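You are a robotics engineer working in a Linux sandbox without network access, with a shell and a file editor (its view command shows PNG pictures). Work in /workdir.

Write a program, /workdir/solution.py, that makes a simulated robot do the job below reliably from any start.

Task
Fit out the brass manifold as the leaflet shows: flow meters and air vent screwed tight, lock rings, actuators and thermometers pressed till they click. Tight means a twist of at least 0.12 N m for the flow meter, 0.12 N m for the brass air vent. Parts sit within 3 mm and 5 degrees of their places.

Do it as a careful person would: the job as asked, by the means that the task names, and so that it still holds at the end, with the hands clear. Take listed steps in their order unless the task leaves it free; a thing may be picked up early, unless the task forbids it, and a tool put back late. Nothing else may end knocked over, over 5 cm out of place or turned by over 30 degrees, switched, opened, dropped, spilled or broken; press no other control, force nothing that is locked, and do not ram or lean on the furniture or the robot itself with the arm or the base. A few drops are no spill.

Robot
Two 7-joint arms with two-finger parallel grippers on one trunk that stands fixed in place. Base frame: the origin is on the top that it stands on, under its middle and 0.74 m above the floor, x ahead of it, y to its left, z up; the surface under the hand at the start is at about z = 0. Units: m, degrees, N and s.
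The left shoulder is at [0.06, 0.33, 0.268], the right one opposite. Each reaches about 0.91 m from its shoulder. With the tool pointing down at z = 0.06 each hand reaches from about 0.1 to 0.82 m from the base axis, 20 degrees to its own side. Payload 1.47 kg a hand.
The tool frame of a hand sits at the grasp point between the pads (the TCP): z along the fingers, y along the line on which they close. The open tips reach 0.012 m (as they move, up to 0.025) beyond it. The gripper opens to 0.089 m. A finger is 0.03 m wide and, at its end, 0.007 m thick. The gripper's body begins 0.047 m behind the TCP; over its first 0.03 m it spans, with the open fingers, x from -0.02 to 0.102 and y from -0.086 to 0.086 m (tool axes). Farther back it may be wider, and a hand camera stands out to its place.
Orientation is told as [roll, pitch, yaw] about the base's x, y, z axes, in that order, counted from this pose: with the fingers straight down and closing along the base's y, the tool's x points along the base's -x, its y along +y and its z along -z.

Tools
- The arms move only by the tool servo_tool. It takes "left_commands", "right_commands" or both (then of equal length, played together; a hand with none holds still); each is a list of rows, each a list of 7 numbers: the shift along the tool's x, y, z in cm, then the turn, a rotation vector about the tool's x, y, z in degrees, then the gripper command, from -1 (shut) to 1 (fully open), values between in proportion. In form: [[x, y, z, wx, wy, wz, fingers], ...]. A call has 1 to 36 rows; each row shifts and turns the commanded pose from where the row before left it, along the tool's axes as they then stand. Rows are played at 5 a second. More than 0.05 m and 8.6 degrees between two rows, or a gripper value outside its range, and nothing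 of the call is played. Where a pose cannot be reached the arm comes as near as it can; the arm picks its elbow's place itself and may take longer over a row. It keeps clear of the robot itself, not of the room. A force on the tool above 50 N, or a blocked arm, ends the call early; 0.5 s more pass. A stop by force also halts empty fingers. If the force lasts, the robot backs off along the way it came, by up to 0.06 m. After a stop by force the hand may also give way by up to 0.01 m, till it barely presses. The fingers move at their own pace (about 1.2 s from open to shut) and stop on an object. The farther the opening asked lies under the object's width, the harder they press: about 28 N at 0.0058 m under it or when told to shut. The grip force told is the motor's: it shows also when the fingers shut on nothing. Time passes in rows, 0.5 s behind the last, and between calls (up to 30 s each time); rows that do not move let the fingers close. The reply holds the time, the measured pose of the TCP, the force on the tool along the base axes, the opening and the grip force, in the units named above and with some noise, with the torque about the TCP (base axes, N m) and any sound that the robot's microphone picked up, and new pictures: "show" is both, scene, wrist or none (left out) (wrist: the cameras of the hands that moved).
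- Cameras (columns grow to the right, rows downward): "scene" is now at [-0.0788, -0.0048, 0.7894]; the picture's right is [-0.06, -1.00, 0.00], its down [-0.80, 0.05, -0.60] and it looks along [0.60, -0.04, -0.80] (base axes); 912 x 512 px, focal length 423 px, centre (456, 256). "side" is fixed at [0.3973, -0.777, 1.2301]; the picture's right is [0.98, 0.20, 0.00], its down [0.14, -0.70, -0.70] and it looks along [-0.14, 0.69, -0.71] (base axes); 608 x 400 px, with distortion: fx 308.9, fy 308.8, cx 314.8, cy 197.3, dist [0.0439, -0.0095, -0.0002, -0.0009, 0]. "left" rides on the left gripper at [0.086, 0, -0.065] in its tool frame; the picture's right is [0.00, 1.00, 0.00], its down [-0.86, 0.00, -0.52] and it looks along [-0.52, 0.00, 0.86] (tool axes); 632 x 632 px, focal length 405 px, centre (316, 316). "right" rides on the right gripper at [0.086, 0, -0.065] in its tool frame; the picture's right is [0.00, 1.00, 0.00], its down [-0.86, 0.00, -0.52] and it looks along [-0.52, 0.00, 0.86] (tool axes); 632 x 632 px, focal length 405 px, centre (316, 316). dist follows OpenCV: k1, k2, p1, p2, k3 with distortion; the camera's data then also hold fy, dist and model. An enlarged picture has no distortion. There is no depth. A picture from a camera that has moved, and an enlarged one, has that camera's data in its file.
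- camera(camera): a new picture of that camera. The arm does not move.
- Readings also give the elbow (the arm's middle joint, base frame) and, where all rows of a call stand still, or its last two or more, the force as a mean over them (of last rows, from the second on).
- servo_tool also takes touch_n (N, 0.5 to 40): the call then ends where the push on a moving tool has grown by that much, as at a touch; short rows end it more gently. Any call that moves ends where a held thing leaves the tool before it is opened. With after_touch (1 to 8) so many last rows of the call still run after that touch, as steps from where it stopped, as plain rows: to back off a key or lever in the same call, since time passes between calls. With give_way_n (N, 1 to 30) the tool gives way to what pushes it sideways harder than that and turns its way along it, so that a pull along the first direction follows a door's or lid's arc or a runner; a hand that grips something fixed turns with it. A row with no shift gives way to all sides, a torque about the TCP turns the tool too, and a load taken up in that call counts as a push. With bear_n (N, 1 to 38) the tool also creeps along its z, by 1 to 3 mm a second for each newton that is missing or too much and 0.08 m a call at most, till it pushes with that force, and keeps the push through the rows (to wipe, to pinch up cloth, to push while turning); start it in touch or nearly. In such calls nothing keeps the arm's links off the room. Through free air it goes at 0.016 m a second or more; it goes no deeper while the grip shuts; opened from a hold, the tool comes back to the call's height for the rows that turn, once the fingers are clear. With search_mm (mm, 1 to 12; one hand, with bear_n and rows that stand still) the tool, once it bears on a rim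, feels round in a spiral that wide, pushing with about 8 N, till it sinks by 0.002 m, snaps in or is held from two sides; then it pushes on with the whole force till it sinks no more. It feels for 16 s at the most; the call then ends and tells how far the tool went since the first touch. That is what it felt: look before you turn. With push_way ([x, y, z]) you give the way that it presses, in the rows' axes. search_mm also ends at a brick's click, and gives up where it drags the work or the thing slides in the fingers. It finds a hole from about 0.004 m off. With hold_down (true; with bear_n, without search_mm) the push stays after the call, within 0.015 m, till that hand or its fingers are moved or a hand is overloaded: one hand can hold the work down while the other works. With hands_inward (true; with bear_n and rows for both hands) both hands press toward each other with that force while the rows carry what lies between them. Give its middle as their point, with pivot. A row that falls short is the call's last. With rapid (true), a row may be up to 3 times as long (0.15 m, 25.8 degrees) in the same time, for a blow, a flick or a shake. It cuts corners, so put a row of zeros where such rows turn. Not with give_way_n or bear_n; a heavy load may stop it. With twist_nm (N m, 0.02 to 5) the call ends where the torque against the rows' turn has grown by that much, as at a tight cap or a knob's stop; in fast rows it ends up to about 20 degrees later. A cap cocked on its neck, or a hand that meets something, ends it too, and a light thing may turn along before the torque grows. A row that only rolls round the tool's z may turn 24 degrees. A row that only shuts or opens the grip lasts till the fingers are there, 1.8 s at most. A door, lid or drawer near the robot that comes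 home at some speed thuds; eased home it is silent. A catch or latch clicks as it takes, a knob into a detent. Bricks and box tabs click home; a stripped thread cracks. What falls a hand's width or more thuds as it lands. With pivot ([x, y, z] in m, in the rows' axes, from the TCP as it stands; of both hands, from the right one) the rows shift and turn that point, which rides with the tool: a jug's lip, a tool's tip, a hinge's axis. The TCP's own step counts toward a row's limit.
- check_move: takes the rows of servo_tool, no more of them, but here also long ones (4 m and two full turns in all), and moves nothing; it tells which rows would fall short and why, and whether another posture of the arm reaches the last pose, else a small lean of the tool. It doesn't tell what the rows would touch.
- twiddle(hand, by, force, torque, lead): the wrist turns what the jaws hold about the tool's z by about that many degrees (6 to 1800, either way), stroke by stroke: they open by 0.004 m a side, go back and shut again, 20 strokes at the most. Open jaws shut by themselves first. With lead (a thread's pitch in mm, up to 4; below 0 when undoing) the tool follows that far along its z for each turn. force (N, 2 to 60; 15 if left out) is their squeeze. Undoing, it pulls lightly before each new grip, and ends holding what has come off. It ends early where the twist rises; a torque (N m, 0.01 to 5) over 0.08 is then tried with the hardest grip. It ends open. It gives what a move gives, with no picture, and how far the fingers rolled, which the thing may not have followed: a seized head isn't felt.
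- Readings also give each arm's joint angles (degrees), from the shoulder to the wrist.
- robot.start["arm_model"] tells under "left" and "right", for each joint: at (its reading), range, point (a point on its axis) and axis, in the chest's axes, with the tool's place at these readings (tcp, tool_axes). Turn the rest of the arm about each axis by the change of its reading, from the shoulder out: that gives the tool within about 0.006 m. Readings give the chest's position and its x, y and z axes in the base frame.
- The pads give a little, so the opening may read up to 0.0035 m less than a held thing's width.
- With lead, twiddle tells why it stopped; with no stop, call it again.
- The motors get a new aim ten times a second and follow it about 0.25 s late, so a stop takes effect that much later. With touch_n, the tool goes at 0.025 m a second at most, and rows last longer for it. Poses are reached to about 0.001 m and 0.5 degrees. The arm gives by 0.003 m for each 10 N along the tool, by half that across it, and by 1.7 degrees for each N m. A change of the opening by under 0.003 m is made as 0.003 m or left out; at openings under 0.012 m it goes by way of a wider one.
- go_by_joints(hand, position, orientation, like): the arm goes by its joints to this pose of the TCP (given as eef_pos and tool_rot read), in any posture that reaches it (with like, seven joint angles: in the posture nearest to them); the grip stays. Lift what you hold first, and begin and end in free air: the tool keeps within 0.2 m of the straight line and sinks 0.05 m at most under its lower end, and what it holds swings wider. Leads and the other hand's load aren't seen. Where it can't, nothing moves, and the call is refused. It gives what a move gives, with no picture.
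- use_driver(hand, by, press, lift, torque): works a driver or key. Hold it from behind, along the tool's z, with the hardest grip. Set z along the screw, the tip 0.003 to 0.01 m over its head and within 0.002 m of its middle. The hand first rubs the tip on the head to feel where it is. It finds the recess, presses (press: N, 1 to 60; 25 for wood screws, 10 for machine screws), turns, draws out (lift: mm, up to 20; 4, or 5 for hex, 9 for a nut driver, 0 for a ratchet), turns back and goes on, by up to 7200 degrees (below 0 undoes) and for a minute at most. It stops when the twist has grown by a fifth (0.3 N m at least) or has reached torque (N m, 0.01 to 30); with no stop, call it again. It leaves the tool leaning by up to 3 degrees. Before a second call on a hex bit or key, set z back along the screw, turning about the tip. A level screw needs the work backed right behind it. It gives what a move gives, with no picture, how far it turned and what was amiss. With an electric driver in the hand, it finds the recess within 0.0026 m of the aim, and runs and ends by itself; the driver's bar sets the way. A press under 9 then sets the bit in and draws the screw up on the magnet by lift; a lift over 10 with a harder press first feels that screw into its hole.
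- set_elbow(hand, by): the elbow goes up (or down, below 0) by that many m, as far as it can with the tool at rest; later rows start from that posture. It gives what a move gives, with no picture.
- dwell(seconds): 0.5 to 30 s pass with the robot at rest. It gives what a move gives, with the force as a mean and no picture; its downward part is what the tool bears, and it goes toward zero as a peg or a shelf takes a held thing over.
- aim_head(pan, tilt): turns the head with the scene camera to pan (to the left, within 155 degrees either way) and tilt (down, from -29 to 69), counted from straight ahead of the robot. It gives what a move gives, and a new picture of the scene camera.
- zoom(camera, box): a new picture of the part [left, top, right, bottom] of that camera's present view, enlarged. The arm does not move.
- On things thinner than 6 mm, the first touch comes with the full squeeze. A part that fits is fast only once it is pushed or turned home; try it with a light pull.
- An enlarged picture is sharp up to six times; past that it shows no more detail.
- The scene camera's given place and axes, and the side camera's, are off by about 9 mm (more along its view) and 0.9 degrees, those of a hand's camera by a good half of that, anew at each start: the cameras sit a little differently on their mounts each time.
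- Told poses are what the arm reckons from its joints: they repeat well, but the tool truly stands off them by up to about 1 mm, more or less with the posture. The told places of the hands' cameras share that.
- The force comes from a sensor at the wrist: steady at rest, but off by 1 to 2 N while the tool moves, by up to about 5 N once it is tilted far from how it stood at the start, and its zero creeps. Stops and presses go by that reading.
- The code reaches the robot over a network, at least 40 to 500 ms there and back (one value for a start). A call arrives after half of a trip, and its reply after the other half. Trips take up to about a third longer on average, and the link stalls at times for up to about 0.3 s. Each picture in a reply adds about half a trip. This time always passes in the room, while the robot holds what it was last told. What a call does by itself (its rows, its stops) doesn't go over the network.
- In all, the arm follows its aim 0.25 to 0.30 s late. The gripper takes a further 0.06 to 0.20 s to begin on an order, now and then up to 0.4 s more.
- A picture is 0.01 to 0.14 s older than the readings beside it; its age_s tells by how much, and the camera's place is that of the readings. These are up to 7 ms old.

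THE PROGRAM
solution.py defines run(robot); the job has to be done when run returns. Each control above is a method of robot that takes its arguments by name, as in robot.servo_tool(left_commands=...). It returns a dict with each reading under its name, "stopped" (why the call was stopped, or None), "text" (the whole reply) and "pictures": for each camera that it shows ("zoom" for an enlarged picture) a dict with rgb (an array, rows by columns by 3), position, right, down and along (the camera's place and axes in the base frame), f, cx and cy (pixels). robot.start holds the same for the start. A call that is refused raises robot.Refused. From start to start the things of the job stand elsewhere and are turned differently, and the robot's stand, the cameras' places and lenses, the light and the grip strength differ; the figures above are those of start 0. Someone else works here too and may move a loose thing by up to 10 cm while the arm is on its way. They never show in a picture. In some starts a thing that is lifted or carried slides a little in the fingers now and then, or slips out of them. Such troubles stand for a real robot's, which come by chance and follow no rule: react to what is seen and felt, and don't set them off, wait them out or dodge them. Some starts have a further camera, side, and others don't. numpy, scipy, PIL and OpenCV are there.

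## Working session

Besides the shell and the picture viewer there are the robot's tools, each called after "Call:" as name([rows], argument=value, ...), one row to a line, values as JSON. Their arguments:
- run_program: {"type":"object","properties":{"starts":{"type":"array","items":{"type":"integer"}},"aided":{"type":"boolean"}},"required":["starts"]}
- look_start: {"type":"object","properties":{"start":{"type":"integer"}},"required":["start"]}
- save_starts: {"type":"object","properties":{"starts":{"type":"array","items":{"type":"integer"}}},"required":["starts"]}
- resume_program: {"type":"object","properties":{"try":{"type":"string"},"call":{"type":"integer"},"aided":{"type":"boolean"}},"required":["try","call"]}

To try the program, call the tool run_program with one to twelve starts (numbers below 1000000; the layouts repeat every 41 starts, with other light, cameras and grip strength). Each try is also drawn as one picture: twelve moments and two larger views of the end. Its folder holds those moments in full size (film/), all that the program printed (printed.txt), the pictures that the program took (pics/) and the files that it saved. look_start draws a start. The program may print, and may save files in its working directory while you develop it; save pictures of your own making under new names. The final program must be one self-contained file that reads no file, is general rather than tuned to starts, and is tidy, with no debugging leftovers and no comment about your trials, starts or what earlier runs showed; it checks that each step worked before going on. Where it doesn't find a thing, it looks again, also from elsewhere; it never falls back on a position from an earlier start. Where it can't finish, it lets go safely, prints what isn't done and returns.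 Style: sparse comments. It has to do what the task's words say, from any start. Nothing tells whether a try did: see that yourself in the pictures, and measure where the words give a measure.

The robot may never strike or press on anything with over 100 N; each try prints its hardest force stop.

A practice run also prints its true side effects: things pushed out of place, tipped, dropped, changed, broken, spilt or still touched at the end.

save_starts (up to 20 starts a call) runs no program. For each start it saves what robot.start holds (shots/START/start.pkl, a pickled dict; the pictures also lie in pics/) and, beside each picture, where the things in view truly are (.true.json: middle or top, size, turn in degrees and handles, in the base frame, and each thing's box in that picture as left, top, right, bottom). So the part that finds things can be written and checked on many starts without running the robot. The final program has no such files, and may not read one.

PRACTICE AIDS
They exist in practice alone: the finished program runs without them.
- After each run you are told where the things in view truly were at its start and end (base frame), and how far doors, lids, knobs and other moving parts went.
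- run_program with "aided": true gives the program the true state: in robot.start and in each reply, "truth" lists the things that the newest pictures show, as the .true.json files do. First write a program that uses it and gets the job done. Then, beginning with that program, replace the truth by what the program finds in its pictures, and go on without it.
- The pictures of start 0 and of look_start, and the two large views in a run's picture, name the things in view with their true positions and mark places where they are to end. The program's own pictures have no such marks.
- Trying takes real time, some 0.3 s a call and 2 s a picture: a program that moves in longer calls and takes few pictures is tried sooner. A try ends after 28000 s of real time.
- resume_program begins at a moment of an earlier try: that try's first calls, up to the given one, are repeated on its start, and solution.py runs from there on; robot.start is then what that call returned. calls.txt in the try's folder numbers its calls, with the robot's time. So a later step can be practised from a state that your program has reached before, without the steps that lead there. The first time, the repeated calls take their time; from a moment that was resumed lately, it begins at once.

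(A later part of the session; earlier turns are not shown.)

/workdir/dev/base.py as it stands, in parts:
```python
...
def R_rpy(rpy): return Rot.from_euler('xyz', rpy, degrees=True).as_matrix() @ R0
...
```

Call:
run_program(starts=[0])

```text
start 0: the program ran to its end; ended at 58 s after 49 calls; force stops 0; side effects: none; picture: runs/006_start0/film.png
truly, at the start (base frame, m): red lock ring middle [0.55, -0.305, 0.019], turned 90.0 degrees; flow meter middle [0.56, -0.23, 0.05], turned 90.0 degrees; flow meter middle [0.5, -0.23, 0.05], turned 90.0 degrees; white actuator middle [0.395, 0.225, 0.039], turned 90.0 degrees; red lock ring middle [0.485, -0.305, 0.019], turned 90.0 degrees; red lock ring middle [0.42, -0.305, 0.019], turned 90.0 degrees; brass air vent middle [0.38, -0.23, 0.047], turned 90.0 degrees; flow meter middle [0.44, -0.23, 0.05], turned 90.0 degrees; white actuator middle [0.555, 0.225, 0.039], turned 90.0 degrees; red thermometer middle [0.54, 0.315, 0.036], turned 90.0 degrees; white actuator middle [0.475, 0.225, 0.039], turned 90.0 degrees; blue thermometer middle [0.46, 0.315, 0.036], turned 90.0 degrees; brass manifold middle [0.47, -0.004, 0.061], turned 90.0 degrees; manifold leaflet middle [0.177, 0.005, 0.133], turned 84.0 degrees; manifold kit board middle [0.47, 0.0, 0.019], turned 90.0 degrees
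truly, at the end (base frame, m): red lock ring middle [0.55, -0.305, 0.019], turned 90.0 degrees; flow meter middle [0.56, -0.23, 0.05], turned 90.0 degrees; flow meter middle [0.5, -0.23, 0.05], turned 90.0 degrees; white actuator middle [0.395, 0.225, 0.039], turned 90.0 degrees; red lock ring middle [0.485, -0.305, 0.019], turned 90.0 degrees; red lock ring middle [0.42, -0.305, 0.019], turned 90.0 degrees; brass air vent middle [0.38, -0.23, 0.047], turned 90.0 degrees; flow meter middle [0.44, -0.23, 0.05], turned 90.0 degrees; white actuator middle [0.555, 0.225, 0.039], turned 90.0 degrees; red thermometer middle [0.54, 0.315, 0.036], turned 90.0 degrees; white actuator middle [0.475, 0.225, 0.039], turned 90.0 degrees; blue thermometer middle [0.46, 0.315, 0.036], turned 90.0 degrees; brass manifold middle [0.47, -0.004, 0.061], turned 90.0 degrees; manifold kit board middle [0.47, 0.0, 0.019], turned 90.0 degrees; manifold leaflet middle [0.177, 0.005, 0.133], turned 84.0 degrees
.0] F [0.1, -0.1, -0.2] M [0.01, 0.02, 0.0] w 0.0889 gf 0.1 q [-57.3, 97.0, 121.7, 122.6, -77.9, 120.5, -68.3]
  dwell right t 32.4 p [0.4696, -0.2504, 0.1999] r [-0.2, 0.0, -44.8] F [0.0, 0.0, -0.1] M [-0.01, 0.0, 0.0] w 0.0889 gf 0.0 q [-57.3, 97.0, 121.8, 122.6, -77.9, 120.6, -68.5]
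([0.47, -0.15, 0.22], -90, 0) right t 34.5 p [0.4706, -0.1497, 0.2204] r [0.1, 0.0, -90.2] F [0.0, 0.1, 0.5] M [0.0, 0.0, 0.0] w 0.0889 gf 0.1 q [-43.6, 87.5, 118.7, 115.1, -74.6, 114.5, -14.3]
  dwell right t 35.7 p [0.4707, -0.1501, 0.2203] r [0.1, 0.1, -90.0] F [0.2, 0.1, 0.2] M [-0.02, 0.03, 0.0] w 0.0889 gf 0.0 q [-43.7, 87.6, 118.7, 115.2, -74.6, 114.5, -14.5]
([0.47, -0.0, 0.22], -90, 0) right t 37.4 p [0.471, 0.0007, 0.22] r [-0.2, -0.1, -90.2] F [-0.3, 0.3, 0.3] M [-0.03, -0.05, 0.0] w 0.0889 gf 0.0 q [-19.2, 80.6, 111.6, 97.7, -76.9, 109.9, -7.2]
  dwell right t 38.6 p [0.4708, -0.0001, 0.22] r [-0.1, 0.1, -90.1] F [-0.1, -0.1, 0.2] M [0.02, -0.02, 0.0] w 0.0889 gf 0.0 q [-19.5, 80.8, 111.7, 98.1, -77.0, 109.8, -7.2]
([0.47, -0.45, 0.3], 0, 0) right t 42.7 p [0.4693, -0.4493, 0.3019] r [-0.2, -0.1, -0.1] F [0.0, -0.4, 0.0] M [0.05, 0.01, 0.0] w 0.0889 gf 0.1 q [-66.2, 96.3, 140.8, 107.2, -79.3, 140.3, -136.9]
  dwell right t 43.9 p [0.4693, -0.4493, 0.3019] r [-0.2, -0.1, -0.1] F [0.2, 0.0, 0.0] M [-0.01, 0.04, 0.0] w 0.0889 gf 0.0 q [-66.2, 96.3, 140.8, 107.2, -79.3, 140.3, -136.9]
([0.47, 0.25, 0.2], 0, 0) left t 46.2 p [0.4694, 0.2505, 0.1991] r [0.3, 0.0, 0.0] F [-0.2, 0.0, -0.1] M [0.01, -0.01, 0.01] w 0.0889 gf 0.1 q [78.2, -18.5, -62.8, 130.0, -19.4, 60.2, -153.5]
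  dwell left t 47.4 p [0.4699, 0.2504, 0.2001] r [0.2, -0.2, 0.1] F [0.0, 0.0, 0.3] M [0.0, 0.01, 0.0] w 0.0889 gf 0.0 q [78.1, -18.6, -62.7, 130.0, -19.4, 60.2, -153.4]
([0.47, 0.25, 0.2], -60, 0) left t 50.7 p [0.4691, 0.2507, 0.2] r [-0.4, 0.0, -59.9] F [0.0, 0.1, 0.1] M [0.0, 0.01, -0.01] w 0.0889 gf 0.1 q [117.7, -88.8, -62.7, 123.2, -72.8, 111.9, -175.3]
  dwell left t 51.8 p [0.4692, 0.2507, 0.2] r [-0.4, 0.0, -59.8] F [-0.1, -0.2, 0.1] M [0.03, -0.01, 0.0] w 0.0889 gf 0.1 q [117.7, -88.8, -62.7, 123.1, -72.8, 111.9, -175.3]
([0.47, 0.25, 0.2], 60, 0) left t 56.5 p [0.4712, 0.2498, 0.1992] r [0.2, -0.1, 59.6] F [-0.1, 0.3, -0.2] M [-0.04, -0.01, -0.01] w 0.0889 gf 0.1 q [111.9, -75.7, -68.1, 123.9, -65.7, 99.5, -59.8]
  dwell left t 57.7 p [0.4711, 0.2499, 0.1993] r [0.2, -0.1, 59.6] F [-0.1, -0.1, 0.0] M [0.01, 0.01, -0.01] w 0.0889 gf 0.1 q [111.9, -75.7, -68.1, 123.9, -65.7, 99.5, -59.8]
```

```bash
cd /workdir; ls runs/006_start0 runs/006_start0/pics; head -50 runs/006_start0/printed.txt | cut -c1-260; python3 -c "
import cv2,glob,numpy as np
fs=[f for f in sorted(glob.glob('runs/006_start0/pics/*.png')) if '/000_' not in f]
ims=[cv2.imread(f) for f in fs]
print(len(ims))
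cv2.imwrite('v/a.png',np.vstack([np.hstack(ims[i:i+3]) for i in range(0,6,3)]))
cv2.imwrite('v/b.png',np.vstack([np.hstack(ims[i:i+3]) for i in range(6,12,3)]))
cv2.imwrite('v/c.png',np.hstack(ims[13:16]))
"
```

```text
runs/006_start0:
calls.txt
film
film.png
pics
printed.txt
solution.py
views.pkl

runs/006_start0/pics:
000_left.json
000_left.png
000_right.json
000_right.png
000_scene.json
000_scene.png
000_side.json
000_side.png
005_right.json
005_right.png
008_right.json
008_right.png
012_right.json
012_right.png
015_right.json
015_right.png
019_right.json
019_right.png
022_right.json
022_right.png
026_right.json
026_right.png
029_right.json
029_right.png
033_right.json
033_right.png
036_right.json
036_right.png
040_right.json
040_right.png
043_right.json
043_right.png
047_right.json
047_right.png
050_left.json
050_left.png
054_left.json
054_left.png
058_left.json
058_left.png
t: 2.9
left_eef_pos: [0.3997, 0.4494, 0.3502]
left_tool_rot: [0.0, -0.1, -0.1]
left_wrist_force: [-0.1, 0.0, 0.1]
left_moment: [0.0, -0.01, 0.0]
left_grip_width: 0.0889
left_gripper_force: 0.1
left_joint angles: [54.8, -44.2, -48.7, 117.0, -31.7, 94.8, -167.5]
left_elbow: [-0.0111, 0.4991, 0.5021]
right_eef_pos: [0.3569, -0.1595, 0.3832]
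right_tool_rot: [0.1, -0.1, 0.1]
right_wrist_force: [0.0, 0.0, -0.1]
right_moment: [0.0, 0.0, 0.0]
right_grip_width: 0.0889
right_gripper_force: 0.1
right_joint angles: [65.2, -28.9, -25.2, 115.4, -11.9, 91.0, -137.6]
right_elbow: [0.0379, -0.43, 0.5479]
left joints allow a turn about the tool's z of: [50.0, -360.0]
chest position: [-0.0001, 0.0001, 0.2678]
chest axes: [[1.0, 0.0, 0.0], [0.0, 1.0, 0.0], [0.0, 0.0, 1.0]]
head pan, tilt: [-3.4, 53.4]
([0.5, -0.05, 0.32], 0, 31) right t 4.6 p [0.5, -0.049, 0.3201] r [-0.1, 30.8, 0.4] F [0.5, -0.3, 0.9] M [0.04, 0.0, 0.0] w 0.0889 gf 0.1 q [39.4, 44.6, -34.3, 41.3, 34.4, 128.0, -158.8]
  dwell right t 5.8 p [0.4997, -0.05, 0.32] r [0.0, 30.9, 0.2] F [-0.2, -0.1, 0.5] M [0.02, -0.06, 0.02] w 0.0889 gf 0.0 q [39.3, 44.4, -34.2, 41.7, 34.3, 127.8, -158.7]
([0.5, -0.05, 0.24], 0, 31) right t 7.1 p [0.5, -0.0498, 0.2406] r [0.1, 31.3, -0.2] F [-0.1, -0.1, 0.5] M [0.01, -0.04, 0.03] w 0.0889 gf 0.0 q [45.9, 40.3, -34.6, 63.3, 30.4, 112.4, -163.5]
  dwell right t 8.2 p [0.4999, -0.0499, 0.2402] r [0.0, 31.2, -0.3] F [-0.2, 0.3, -0.2] M [-0.03, -0.02, 0.05] w 0.0889 gf 0.2 q [46.1, 40.2, -34.7, 63.6, 30.3, 112.3, -163.5]
([0.47, -0.05, 0.22], 0, 0) right t 10.0 p [0.47, -0.0497, 0.2202] r [-0.2, -0.2, 0.0] F [-0.4, -0.2, 0.3] M [0.04, -0.06, 0.0] w 0.0889 gf 0.1 q [73.8, 7.1, -41.0, 111.7, 5.0, 62.9, -149.3]
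  dwell right t 11.1 p [0.4699, -0.0498, 0.22] r [-0.2, -0.2, 0.0] F [0.2, 0.2, 0.0] M [-0.02, 0.03, 0.0] w 0.0889 gf 0.0 q [73.7, 7.2, -41.0, 111.7, 4.9, 62.9, -149.3]
([0.47, 0.05, 0.22], 0, 0) right t 12.7 p [0.4709, 0.05, 0.2204] r [0.2, -0.1, 0.1] F [-0.2, 0.4, 0.0] M [-0.05, -0.03, 0.0] w 0.0889 gf 0.1 q [75.5, 21.4, -38.7, 95.7, 14.4, 67.8, -146.8]
  dwell right t 13.8 p [0.47, 0.0498, 0.2201] r [0.3, -0.1, 0.1] F [0.3, 0.1, 0.2] M [-0.01, 0.04, 0.01] w 0.0889 gf 0.0 q [75.5, 21.2, -38.7, 96.0, 14.4, 67.6, -146.9]
([0.47, 0.0, 0.22], 45, 0) right t 16.2 p [0.47, -0.0008, 0.2201] r [-0.1, 0.1, 45.1] F [-0.1, -0.1, -0.3] M [0.02, 0.0, 0.0] w 0.0889 gf 0.0 q [-9.8, 17.9, 54.6, 104.1, -16.0, 66.2, -175.0]
  dwell right t 17.4 p [0.4698, -0.0003, 0.22] r [0.1, 0.2, 45.0] F [0.1, 0.1, -0.1] M [-0.02, 0.01, 0.0] w 0.0889 gf 0.0 q [-9.5, 18.0, 54.4, 104.0, -15.8, 66.4, -175.0]
([0.47, 0.0, 0.22], 90, 0) right t 19.3 p [0.471, -0.0007, 0.2204] r [0.2, -0.6, 79.5] F [-0.4, 0.7, 0.0] M [-0.08, -0.03, 0.0] w 0.0889 gf 0.0 q [-12.3, 95.3, 124.7, 98.2, -90.6, 124.4, -175.4]
  dwell right t 20.5 p [0.47, -0.0003, 0.2198] r [0.2, 0.0, 79.7] F [0.2, 0.1, -0.1] M [-0.02, 0.03, 0.0] w 0.0889 gf 0.1 q [-12.0, 94.9, 124.3, 97.8, -90.4, 124.6, -175.5]
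([0.47, -0.1, 0.22], 90, 0) right t 21.6 p [0.4698, -0.0011, 0.2197] r [0.2, 0.0, 79.7] F [0.2, -0.1, 0.1] M [0.02, 0.03, 0.0] w 0.0889 gf 0.0 q [-12.9, 93.9, 123.3, 98.0, -89.2, 123.5, -175.5]
  dwell right t 22.8 p [0.4699, -0.0011, 0.2198] r [0.2, 0.0, 79.7] F [0.1, -0.2, -0.2] M [0.03, 0.01, 0.0] w 0.0889 gf 0.1 q [-12.8, 93.9, 123.3, 98.0, -89.2, 123.5, -175.5]
([0.47, -0.2, 0.2], 90, 0) right t 23.9 p [0.4698, -0.0041, 0.2187] r [0.2, -0.1, 79.7] F [0.0, 0.1, 0.0] M [-0.02, -0.01, 0.0] w 0.0889 gf 0.0 q [-12.0, 96.3, 125.5, 98.6, -91.4, 125.9, -175.5]
  dwell right t 25.0 p [0.4699, -0.0042, 0.2185] r [0.2, 0.0, 79.7] F [0.3, 0.1, 0.1] M [-0.02, 0.04, 0.0] w 0.0889 gf 0.0 q [-12.0, 96.2, 125.4, 98.5, -91.3, 125.9, -175.5]
([0.47, -0.25, 0.2], 0, 0) right t 28.0 p [0.4686, -0.2493, 0.2011] r [0.1, -0.3, -0.3] F [0.3, 0.0, 0.3] M [0.0, 0.06, 0.0] w 0.0889 gf 0.0 q [-55.7, 99.7, 123.6, 123.0, -79.5, 123.2, -112.3]
  dwell right t 29.1 p [0.469, -0.2496, 0.2011] r [0.0, -0.2, -0.1] F [0.2, 0.1, -0.1] M [-0.01, 0.04, 0.0] w 0.0889 gf 0.0 q [-55.6, 99.6, 123.6, 122.9, -79.6, 123.3, -112.5]
([0.47, -0.25, 0.2], -45, 0) right t 31.3 p [0.4696, -0.2504, 0.1998] r [-0.2, 0.0, -45.0] F [0.1, -0.1, -0.2] M [0.01, 0.02, 0.0] w 0.0889 gf 0.1 q [-57.3, 97.0, 121.7, 122.6, -77.9, 120.5, -68.3]
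  dwell right t 32.4 p [0.4696, -0.2504, 0.1999] r [-0.2, 0.0, -44.8] F [0.0, 0.0, -0.1] M [-0.01, 0.0, 0.0] w 0.0889 gf 0.0 q [-57.3, 97.0, 121.8, 122.6, -77.9, 120.6, -68.5]
([0.47, -0.15, 0.22], -90, 0) right t 34.5 p [0.4706, -0.1497, 0.2204] r [0.1, 0.0, -90.2] F [0.0, 0.1, 0.5] M [0.0, 0.0, 0.0] w 0.0889 gf 0.1 q [-43.6, 87.5, 118.7, 115.1, -74.6, 114.5, -14.3]
  dwell right t 35.7 p [0.4707, -0.1501, 0.2203] r [0.1, 0.1, -90.0] F [0.2, 0.1, 0.2] M [-0.02, 0.03, 0.0] w 0.0889 gf 0.0 q [-43.7, 87.6, 118.7, 115.2, -74.6, 114.5, -14.5]
([0.47, -0.0, 0.22], -90, 0) right t 37.4 p [0.471, 0.0007, 0.22] r [-0.2, -0.1, -90.2] F [-0.3, 0.3, 0.3] M [-0.03, -0.05, 0.0] w 0.0889 gf 0.0 q [-19.2, 80.6, 111.6, 97.7, -76.9, 109.9, -7.2]
  dwell right t 38.6 p [0.4708, -0.0001, 0.22] r [-0.1, 0.1, -90.1] F [-0.1, -0.1, 0.2] M [0.02, -0.02, 0.0] w 0.0889 gf 0.0 q [-19.5, 80.8, 111.7, 98.1, -77.0, 109.8, -7.2]
([0.47, -0.45, 0.3], 0, 0) right t 42.7 p [0.4693, -0.4493, 0.3019] r [-0.2, -0.1, -0.1] F [0.0, -0.4, 0.0] M [0.05, 0.01, 0.0] w 0.0889 gf 0.1 q [-66.2, 96.3, 140.8, 107.2, -79.3, 140.3, -136.9]
  dwell right t 43.9 p [0.4693, -0.4493, 0.3019] r [-0.2, -0.1, -0.1] F [0.2, 0.0, 0.0] M [-0.01, 0.04, 0.0] w 0.0889 gf 0.0 q [-66.2, 96.3, 140.8, 107.2, -79.3, 140.3, -136.9]
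([0.47, 0.25, 0.2], 0, 0) left t 46.2 p [0.4694, 0.2505, 0.1991] r [0.3, 0.0, 0.0] F [-0.2, 0.0, -0.1] M [0.01, -0.01, 0.01] w 0.0889 gf 0.1 q [78.2, -18.5, -62.8, 130.0, -19.4, 60.2, -153.5]
  dwell left t 47.4 p [0.4699, 0.2504, 0.2001] r [0.2, -0.2, 0.1] F [0.0, 0.0, 0.3] M [0.0, 0.01, 0.0] w 0.0889 gf 0.0 q [78.1, -18.6, -62.7, 130.0, -19.4, 60.2, -153.4]
([0.47, 0.25, 0.2], -60, 0) left t 50.7 p [0.4691, 0.2507, 0.2] r [-0.4, 0.0, -59.9] F [0.0, 0.1, 0.1] M [0.0, 0.01, -0.01] w 0.0889 gf 0.1 q [117.7, -88.8, -62.7, 123.2, -72.8, 111.9, -175.3]
16
```

View /workdir/v/a.png

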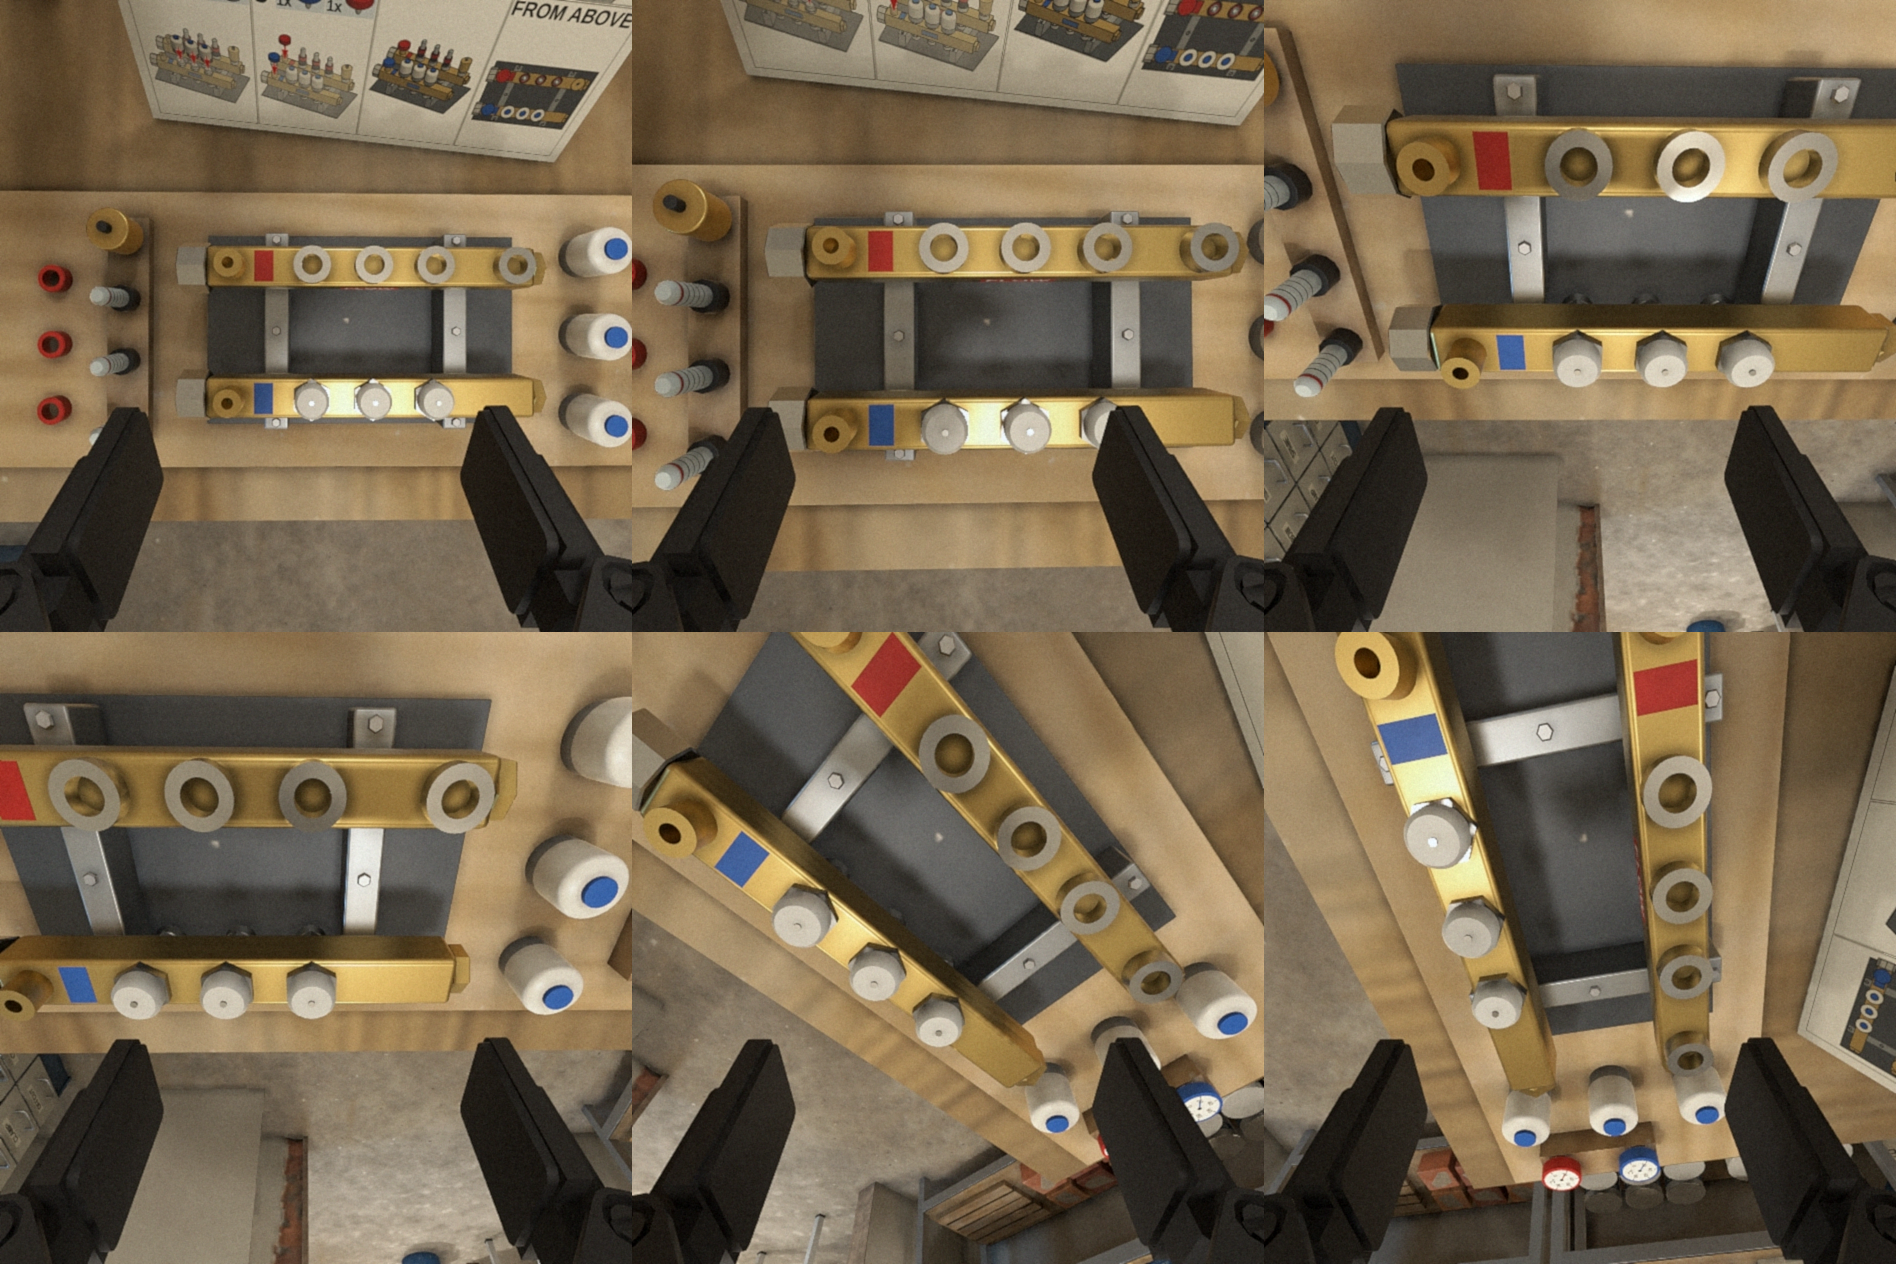

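View /workdir/v/b.png

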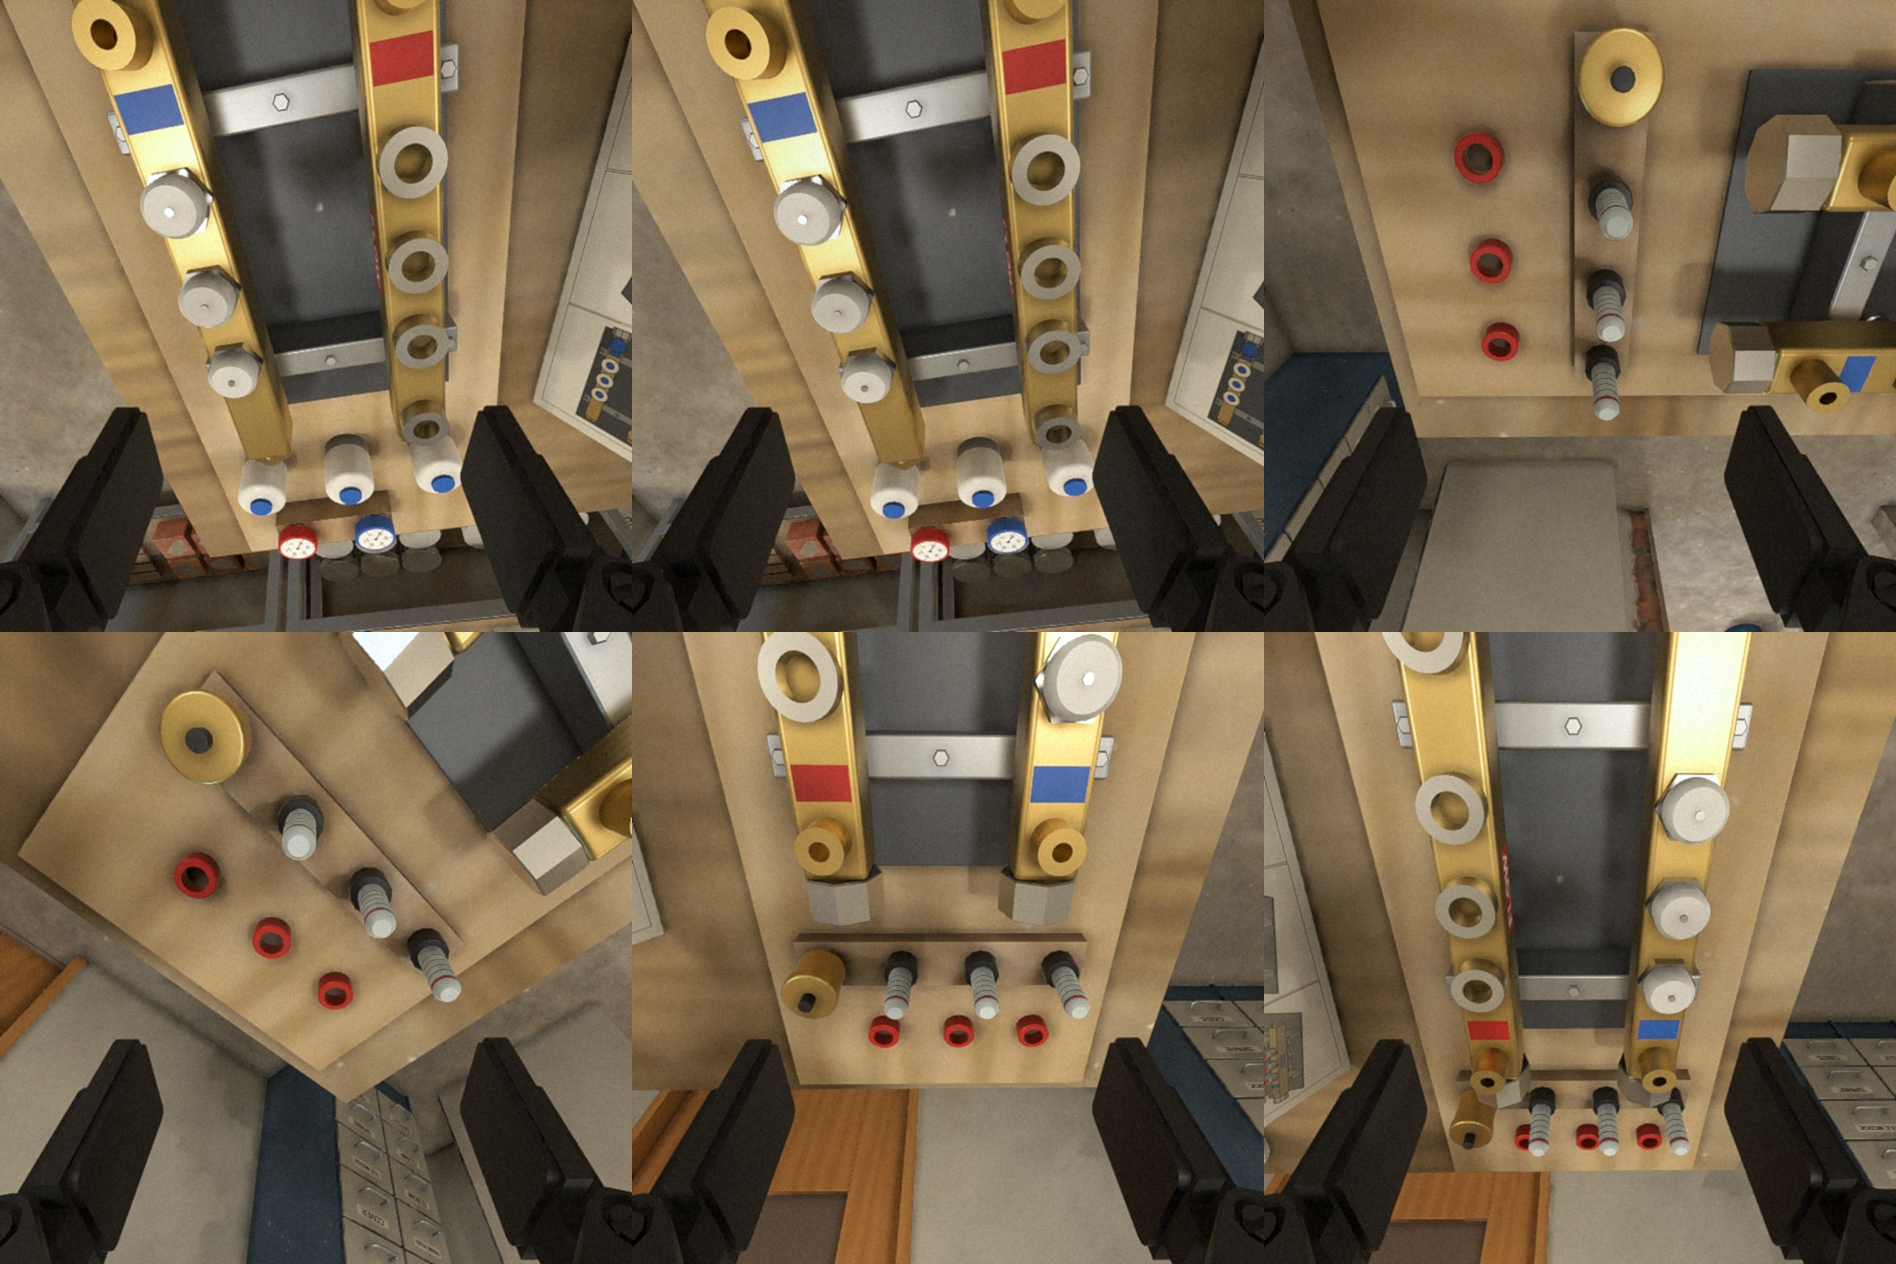

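View /workdir/v/c.png

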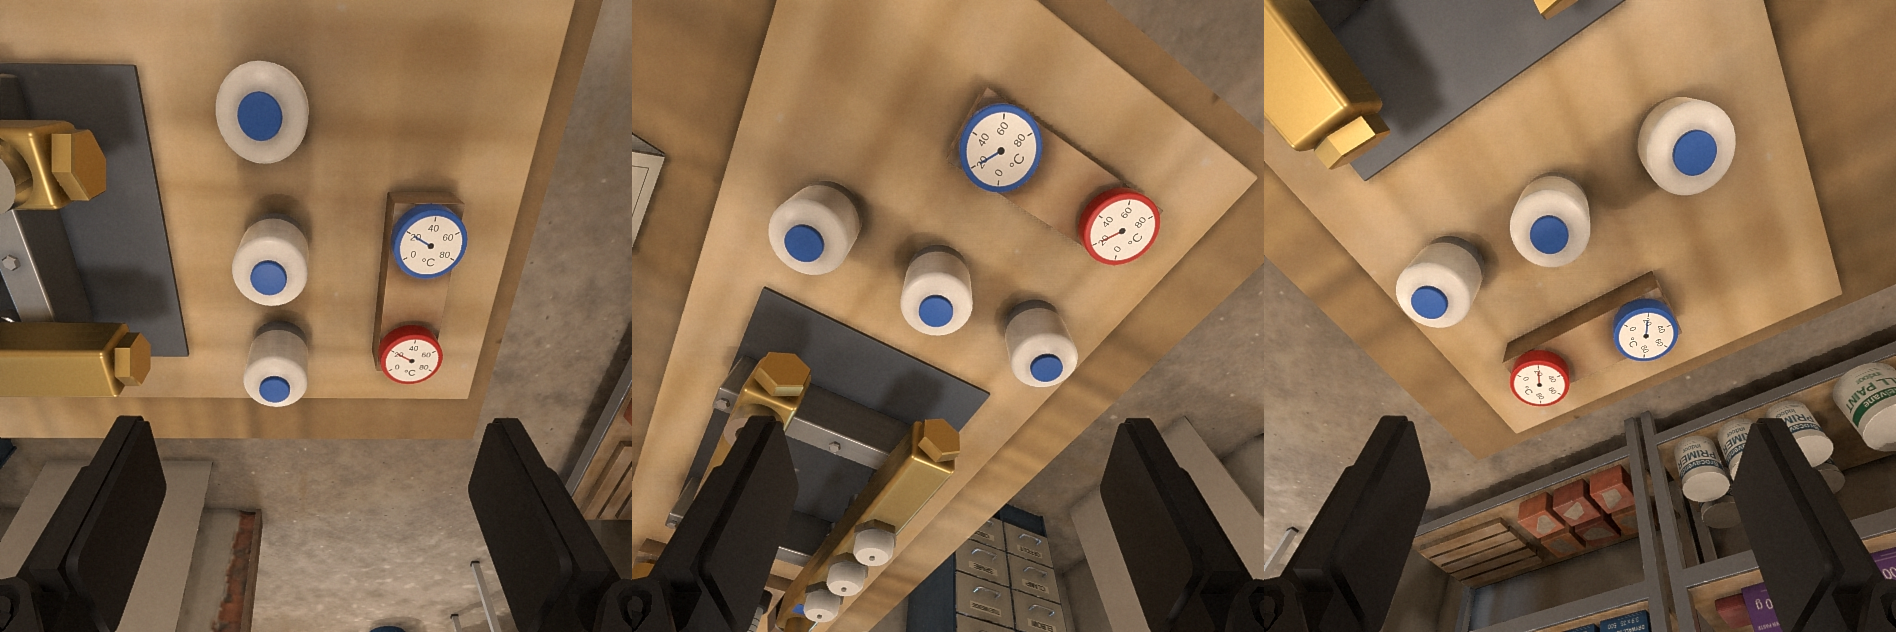

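```bash
cd /workdir; cat > dev/tri.py <<'EOF'
import sys; sys.path.insert(0,'/workdir/dev')
from base import *
V=pickle.load(open('/workdir/runs/006_start0/views.pkl','rb'))
def ray(p,u,v):
    d=p['along']+p['right']*(u-p['cx'])/p['f']+p['down']*(v-p['cy'])/p['f']; return d/np.linalg.norm(d)
def tri(obs):
    A=np.zeros((3,3));b=np.zeros(3)
    for i,u,v in obs:
        p=V[i][3]; d=ray(p,u,v); M=np.eye(3)-np.outer(d,d); A+=M;b+=M@p['position']
    return np.linalg.solve(A,b)-[0.47,0,0]
print('port1',tri([(0,312,264),(1,944-632,247),(2,1578-1264,163),(3,84,795-632),(4,953-632,754-632),(5,1677-1264,792-632),(11,1449-1264,808-632)]))
print('port2',tri([(0,374,264),(1,1026-632,247),(2,1691-1264,165),(3,199,795-632),(4,1028-632,838-632),(5,1682-1264,895-632)]))
print('port3',tri([(0,436,264),(1,1107-632,247),(2,1802-1264,166),(3,312,795-632),(4,1089-632,907-632),(5,1686-1264,974-632)]))
print('port4',tri([(0,517,265),(1,1214-632,247),(3,460,797-632),(4,1157-632,981-632),(5,1690-1264,1057-632)]))
print('valve1',tri([(0,311,403),(1,945-632,432),(2,1578-1264,371),(3,134,1003-632),(4,797-632,925-632),(5,1432-1264,842-632)]))
print('wellR',tri([(0,227,263),(1,831-632,246),(2,1422-1264,168),(10,818-632,852-632)]))
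print('wellB',tri([(0,227,403),(1,831-632,434),(2,1460-1264,373),(4,671-632,833-632),(10,1062-632,852-632)]))
print('labR',tri([(0,264,266),(1,880-632,251),(2,1492-1264,161),(4,887-632,675-632),(10,821-632,783-632)]))
for s in [0,1,2,20,32,58]:
    d=pickle.load(open(f'/workdir/shots/{s}/start.pkl','rb'))
    for h in ('left','right'):
        p=d['pictures'][h]; R=R_rpy(d[h+'_tool_rot'])
        print(s,h,R.T@(p['position']-d[h+'_eef_pos']),R.T@p['along'],R.T@p['down'],[k for k in p])
    print({k:(v['f'],v.get('dist'),v['rgb'].shape,v['position']) for k,v in d['pictures'].items() if k in('scene','side')})
EOF
python3 dev/tri.py
```

```text
port1 [-0.0537 -0.0377  0.0775]
port2 [-0.0505 -0.002   0.1023]
port3 [-0.0504  0.0461  0.102 ]
port4 [-0.0499  0.1087  0.1043]
valve1 [ 0.0562 -0.0507  0.1103]
wellR [-0.0512 -0.1167  0.1143]
wellB [ 0.0546 -0.1162  0.1134]
labR [-0.0508 -0.0902  0.0982]
0 left [ 0.0862 -0.0002 -0.0651] [-0.5183  0.0013  0.8552] [-0.8552 -0.0003 -0.5183] ['position', 'right', 'down', 'along', 'f', 'cx', 'cy', 'age_s', 'rgb']
0 right [ 0.0859 -0.0007 -0.0649] [-0.5173  0.0003  0.8558] [-0.8558 -0.0002 -0.5173] ['position', 'right', 'down', 'along', 'f', 'cx', 'cy', 'age_s', 'rgb']
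{'scene': (422.8, None, (512, 912, 3), array([-0.0788, -0.0048,  0.7894])), 'side': (308.9, array([ 0.0439, -0.0095, -0.0002, -0.0009,  0.    ]), (400, 608, 3), array([ 0.3973, -0.777 ,  1.2301]))}
1 left [ 0.0862 -0.0003 -0.0649] [-0.5176  0.0007  0.8556] [-0.8556 -0.0002 -0.5176] ['position', 'right', 'down', 'along', 'f', 'cx', 'cy', 'age_s', 'rgb']
1 right [ 0.0859 -0.0008 -0.0644] [-0.5181  0.001   0.8553] [-0.8553  0.     -0.5181] ['position', 'right', 'down', 'along', 'f', 'cx', 'cy', 'age_s', 'rgb']
{'scene': (410.7, None, (512, 912, 3), array([ 0.7765, -0.7633,  1.0143])), 'side': (326.8, array([ 0.0439, -0.0095, -0.0002, -0.0009,  0.    ]), (400, 608, 3), array([ 0.1747, -1.0516,  1.0152]))}
2 left [ 0.0867 -0.0001 -0.0649] [-0.5188 -0.0008  0.855 ] [-0.855   0.0006 -0.5188] ['position', 'right', 'down', 'along', 'f', 'cx', 'cy', 'age_s', 'rgb']
2 right [ 0.0875 -0.0001 -0.0647] [-0.5182 -0.0013  0.8553] [-0.8553  0.001  -0.5182] ['position', 'right', 'down', 'along', 'f', 'cx', 'cy', 'age_s', 'rgb']
{'scene': (558.9, None, (512, 912, 3), array([ 1.1823, -0.5945,  0.5732])), 'side': (340.0, array([ 0.0439, -0.0095, -0.0002, -0.0009,  0.    ]), (400, 608, 3), array([ 0.1013, -0.644 ,  1.524 ]))}
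20 left [ 0.0865  0.0002 -0.0648] [-0.5177  0.0011  0.8556] [-0.8556  0.0022 -0.5177] ['position', 'right', 'down', 'along', 'f', 'cx', 'cy', 'age_s', 'rgb']
20 right [ 0.0867  0.001  -0.0645] [-0.5179  0.0004  0.8555] [-0.8555  0.0021 -0.5179] ['position', 'right', 'down', 'along', 'f', 'cx', 'cy', 'age_s', 'rgb']
{'scene': (387.1, None, (512, 912, 3), array([-0.0734, -0.0009,  0.7962]))}
32 left [ 0.0868  0.0004 -0.0652] [-0.5165  0.0002  0.8563] [-0.8563 -0.0006 -0.5165] ['position', 'right', 'down', 'along', 'f', 'cx', 'cy', 'age_s', 'rgb']
32 right [ 0.0876  0.0006 -0.0648] [-0.5173 -0.0005  0.8558] [-0.8558 -0.0008 -0.5173] ['position', 'right', 'down', 'along', 'f', 'cx', 'cy', 'age_s', 'rgb']
{'scene': (703.4, None, (512, 912, 3), array([ 1.2508, -0.3298,  0.7774])), 'side': (248.6, array([ 0.0439, -0.0095, -0.0002, -0.0009,  0.    ]), (400, 608, 3), array([ 0.8498, -0.2503,  1.4335]))}
58 left [ 0.086  -0.0004 -0.0648] [-0.5179  0.0018  0.8554] [-0.8554  0.0002 -0.5179] ['position', 'right', 'down', 'along', 'f', 'cx', 'cy', 'age_s', 'rgb']
58 right [ 0.0855 -0.0005 -0.0646] [-0.5179  0.0019  0.8555] [-0.8555 -0.0002 -0.5179] ['position', 'right', 'down', 'along', 'f', 'cx', 'cy', 'age_s', 'rgb']
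{'scene': (335.4, None, (512, 912, 3), array([-0.0716,  0.0044,  0.7991])), 'side': (325.7, array([ 0.0439, -0.0095, -0.0002, -0.0009,  0.    ]), (400, 608, 3), array([ 0.9672, -0.8049,  1.2079]))}
```

```bash
cd /workdir; cat > dev/t2.py <<'EOF'
import sys; sys.path.insert(0,'/workdir/dev')
from base import *
V=pickle.load(open('/workdir/runs/006_start0/views.pkl','rb'))
for h,(P,R),z,p in V:
    print(h,P,R.T@(p['position']-P),R.T@p['along'],R.T@p['down'],p['age_s'])
EOF
python3 dev/t2.py
```

```text
right [ 0.4997 -0.05    0.32  ] [ 0.0859 -0.0009 -0.065 ] [-0.5177  0.0009  0.8555] [-0.8556  0.0004 -0.5177] 0.048
right [ 0.4999 -0.0499  0.2402] [ 0.0858 -0.0008 -0.0647] [-0.5178  0.0016  0.8555] [-0.8555  0.0005 -0.5179] 0.021
right [ 0.4699 -0.0498  0.22  ] [ 0.0861 -0.0009 -0.0646] [-0.5174  0.0005  0.8558] [-0.8558  0.0006 -0.5173] 0.035
right [0.47   0.0498 0.2201] [ 0.0858 -0.0007 -0.0648] [-0.5173  0.0011  0.8558] [-0.8559  0.0003 -0.5173] 0.051
right [ 0.4698 -0.0003  0.22  ] [ 0.0864 -0.0008 -0.0648] [-0.5179 -0.0008  0.8555] [-0.8555  0.0013 -0.5179] 0.037
right [ 0.47   -0.0003  0.2198] [ 0.087  -0.0004 -0.0647] [-0.5176 -0.001   0.8557] [-0.8556  0.0001 -0.5176] 0.048
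right [ 0.4699 -0.0011  0.2198] [ 0.087  -0.0008 -0.0647] [-0.5178 -0.0012  0.8556] [-0.8556  0.0002 -0.5178] 0.031
right [ 0.4699 -0.0042  0.2185] [ 0.0869 -0.0006 -0.0648] [-0.5176 -0.0012  0.8556] [-0.8557  0.0002 -0.5176] 0.038
right [ 0.469  -0.2496  0.2011] [ 0.0861 -0.0007 -0.0645] [-0.5185 -0.0005  0.8551] [-0.8551 -0.0006 -0.5185] 0.049
right [ 0.4696 -0.2504  0.1999] [ 0.0854 -0.0004 -0.0646] [-0.5169  0.0012  0.856 ] [-0.856 -0.001 -0.517] 0.029
right [ 0.4707 -0.1501  0.2203] [ 0.0855  0.0003 -0.0647] [-0.5164 -0.0001  0.8564] [-0.8564 -0.0011 -0.5164] 0.043
right [ 0.4708 -0.0001  0.22  ] [ 0.0857  0.0003 -0.0646] [-0.5172 -0.      0.8558] [-0.8558  0.0001 -0.5172] 0.047
right [ 0.4693 -0.4493  0.3019] [ 0.0859 -0.0008 -0.0646] [-0.517   0.0008  0.856 ] [-0.856 -0.001 -0.517] 0.045
left [0.4699 0.2504 0.2001] [ 0.0862 -0.0003 -0.0649] [-0.5172  0.0005  0.8558] [-0.8558 -0.001  -0.5172] 0.046
left [0.4692 0.2507 0.2   ] [ 0.0862 -0.0002 -0.0649] [-0.517   0.0007  0.8559] [-0.8559 -0.0013 -0.517 ] 0.036
left [0.4711 0.2499 0.1993] [ 0.0865 -0.     -0.0648] [-0.518  -0.0003  0.8554] [-0.8554  0.0009 -0.518 ] 0.032
```

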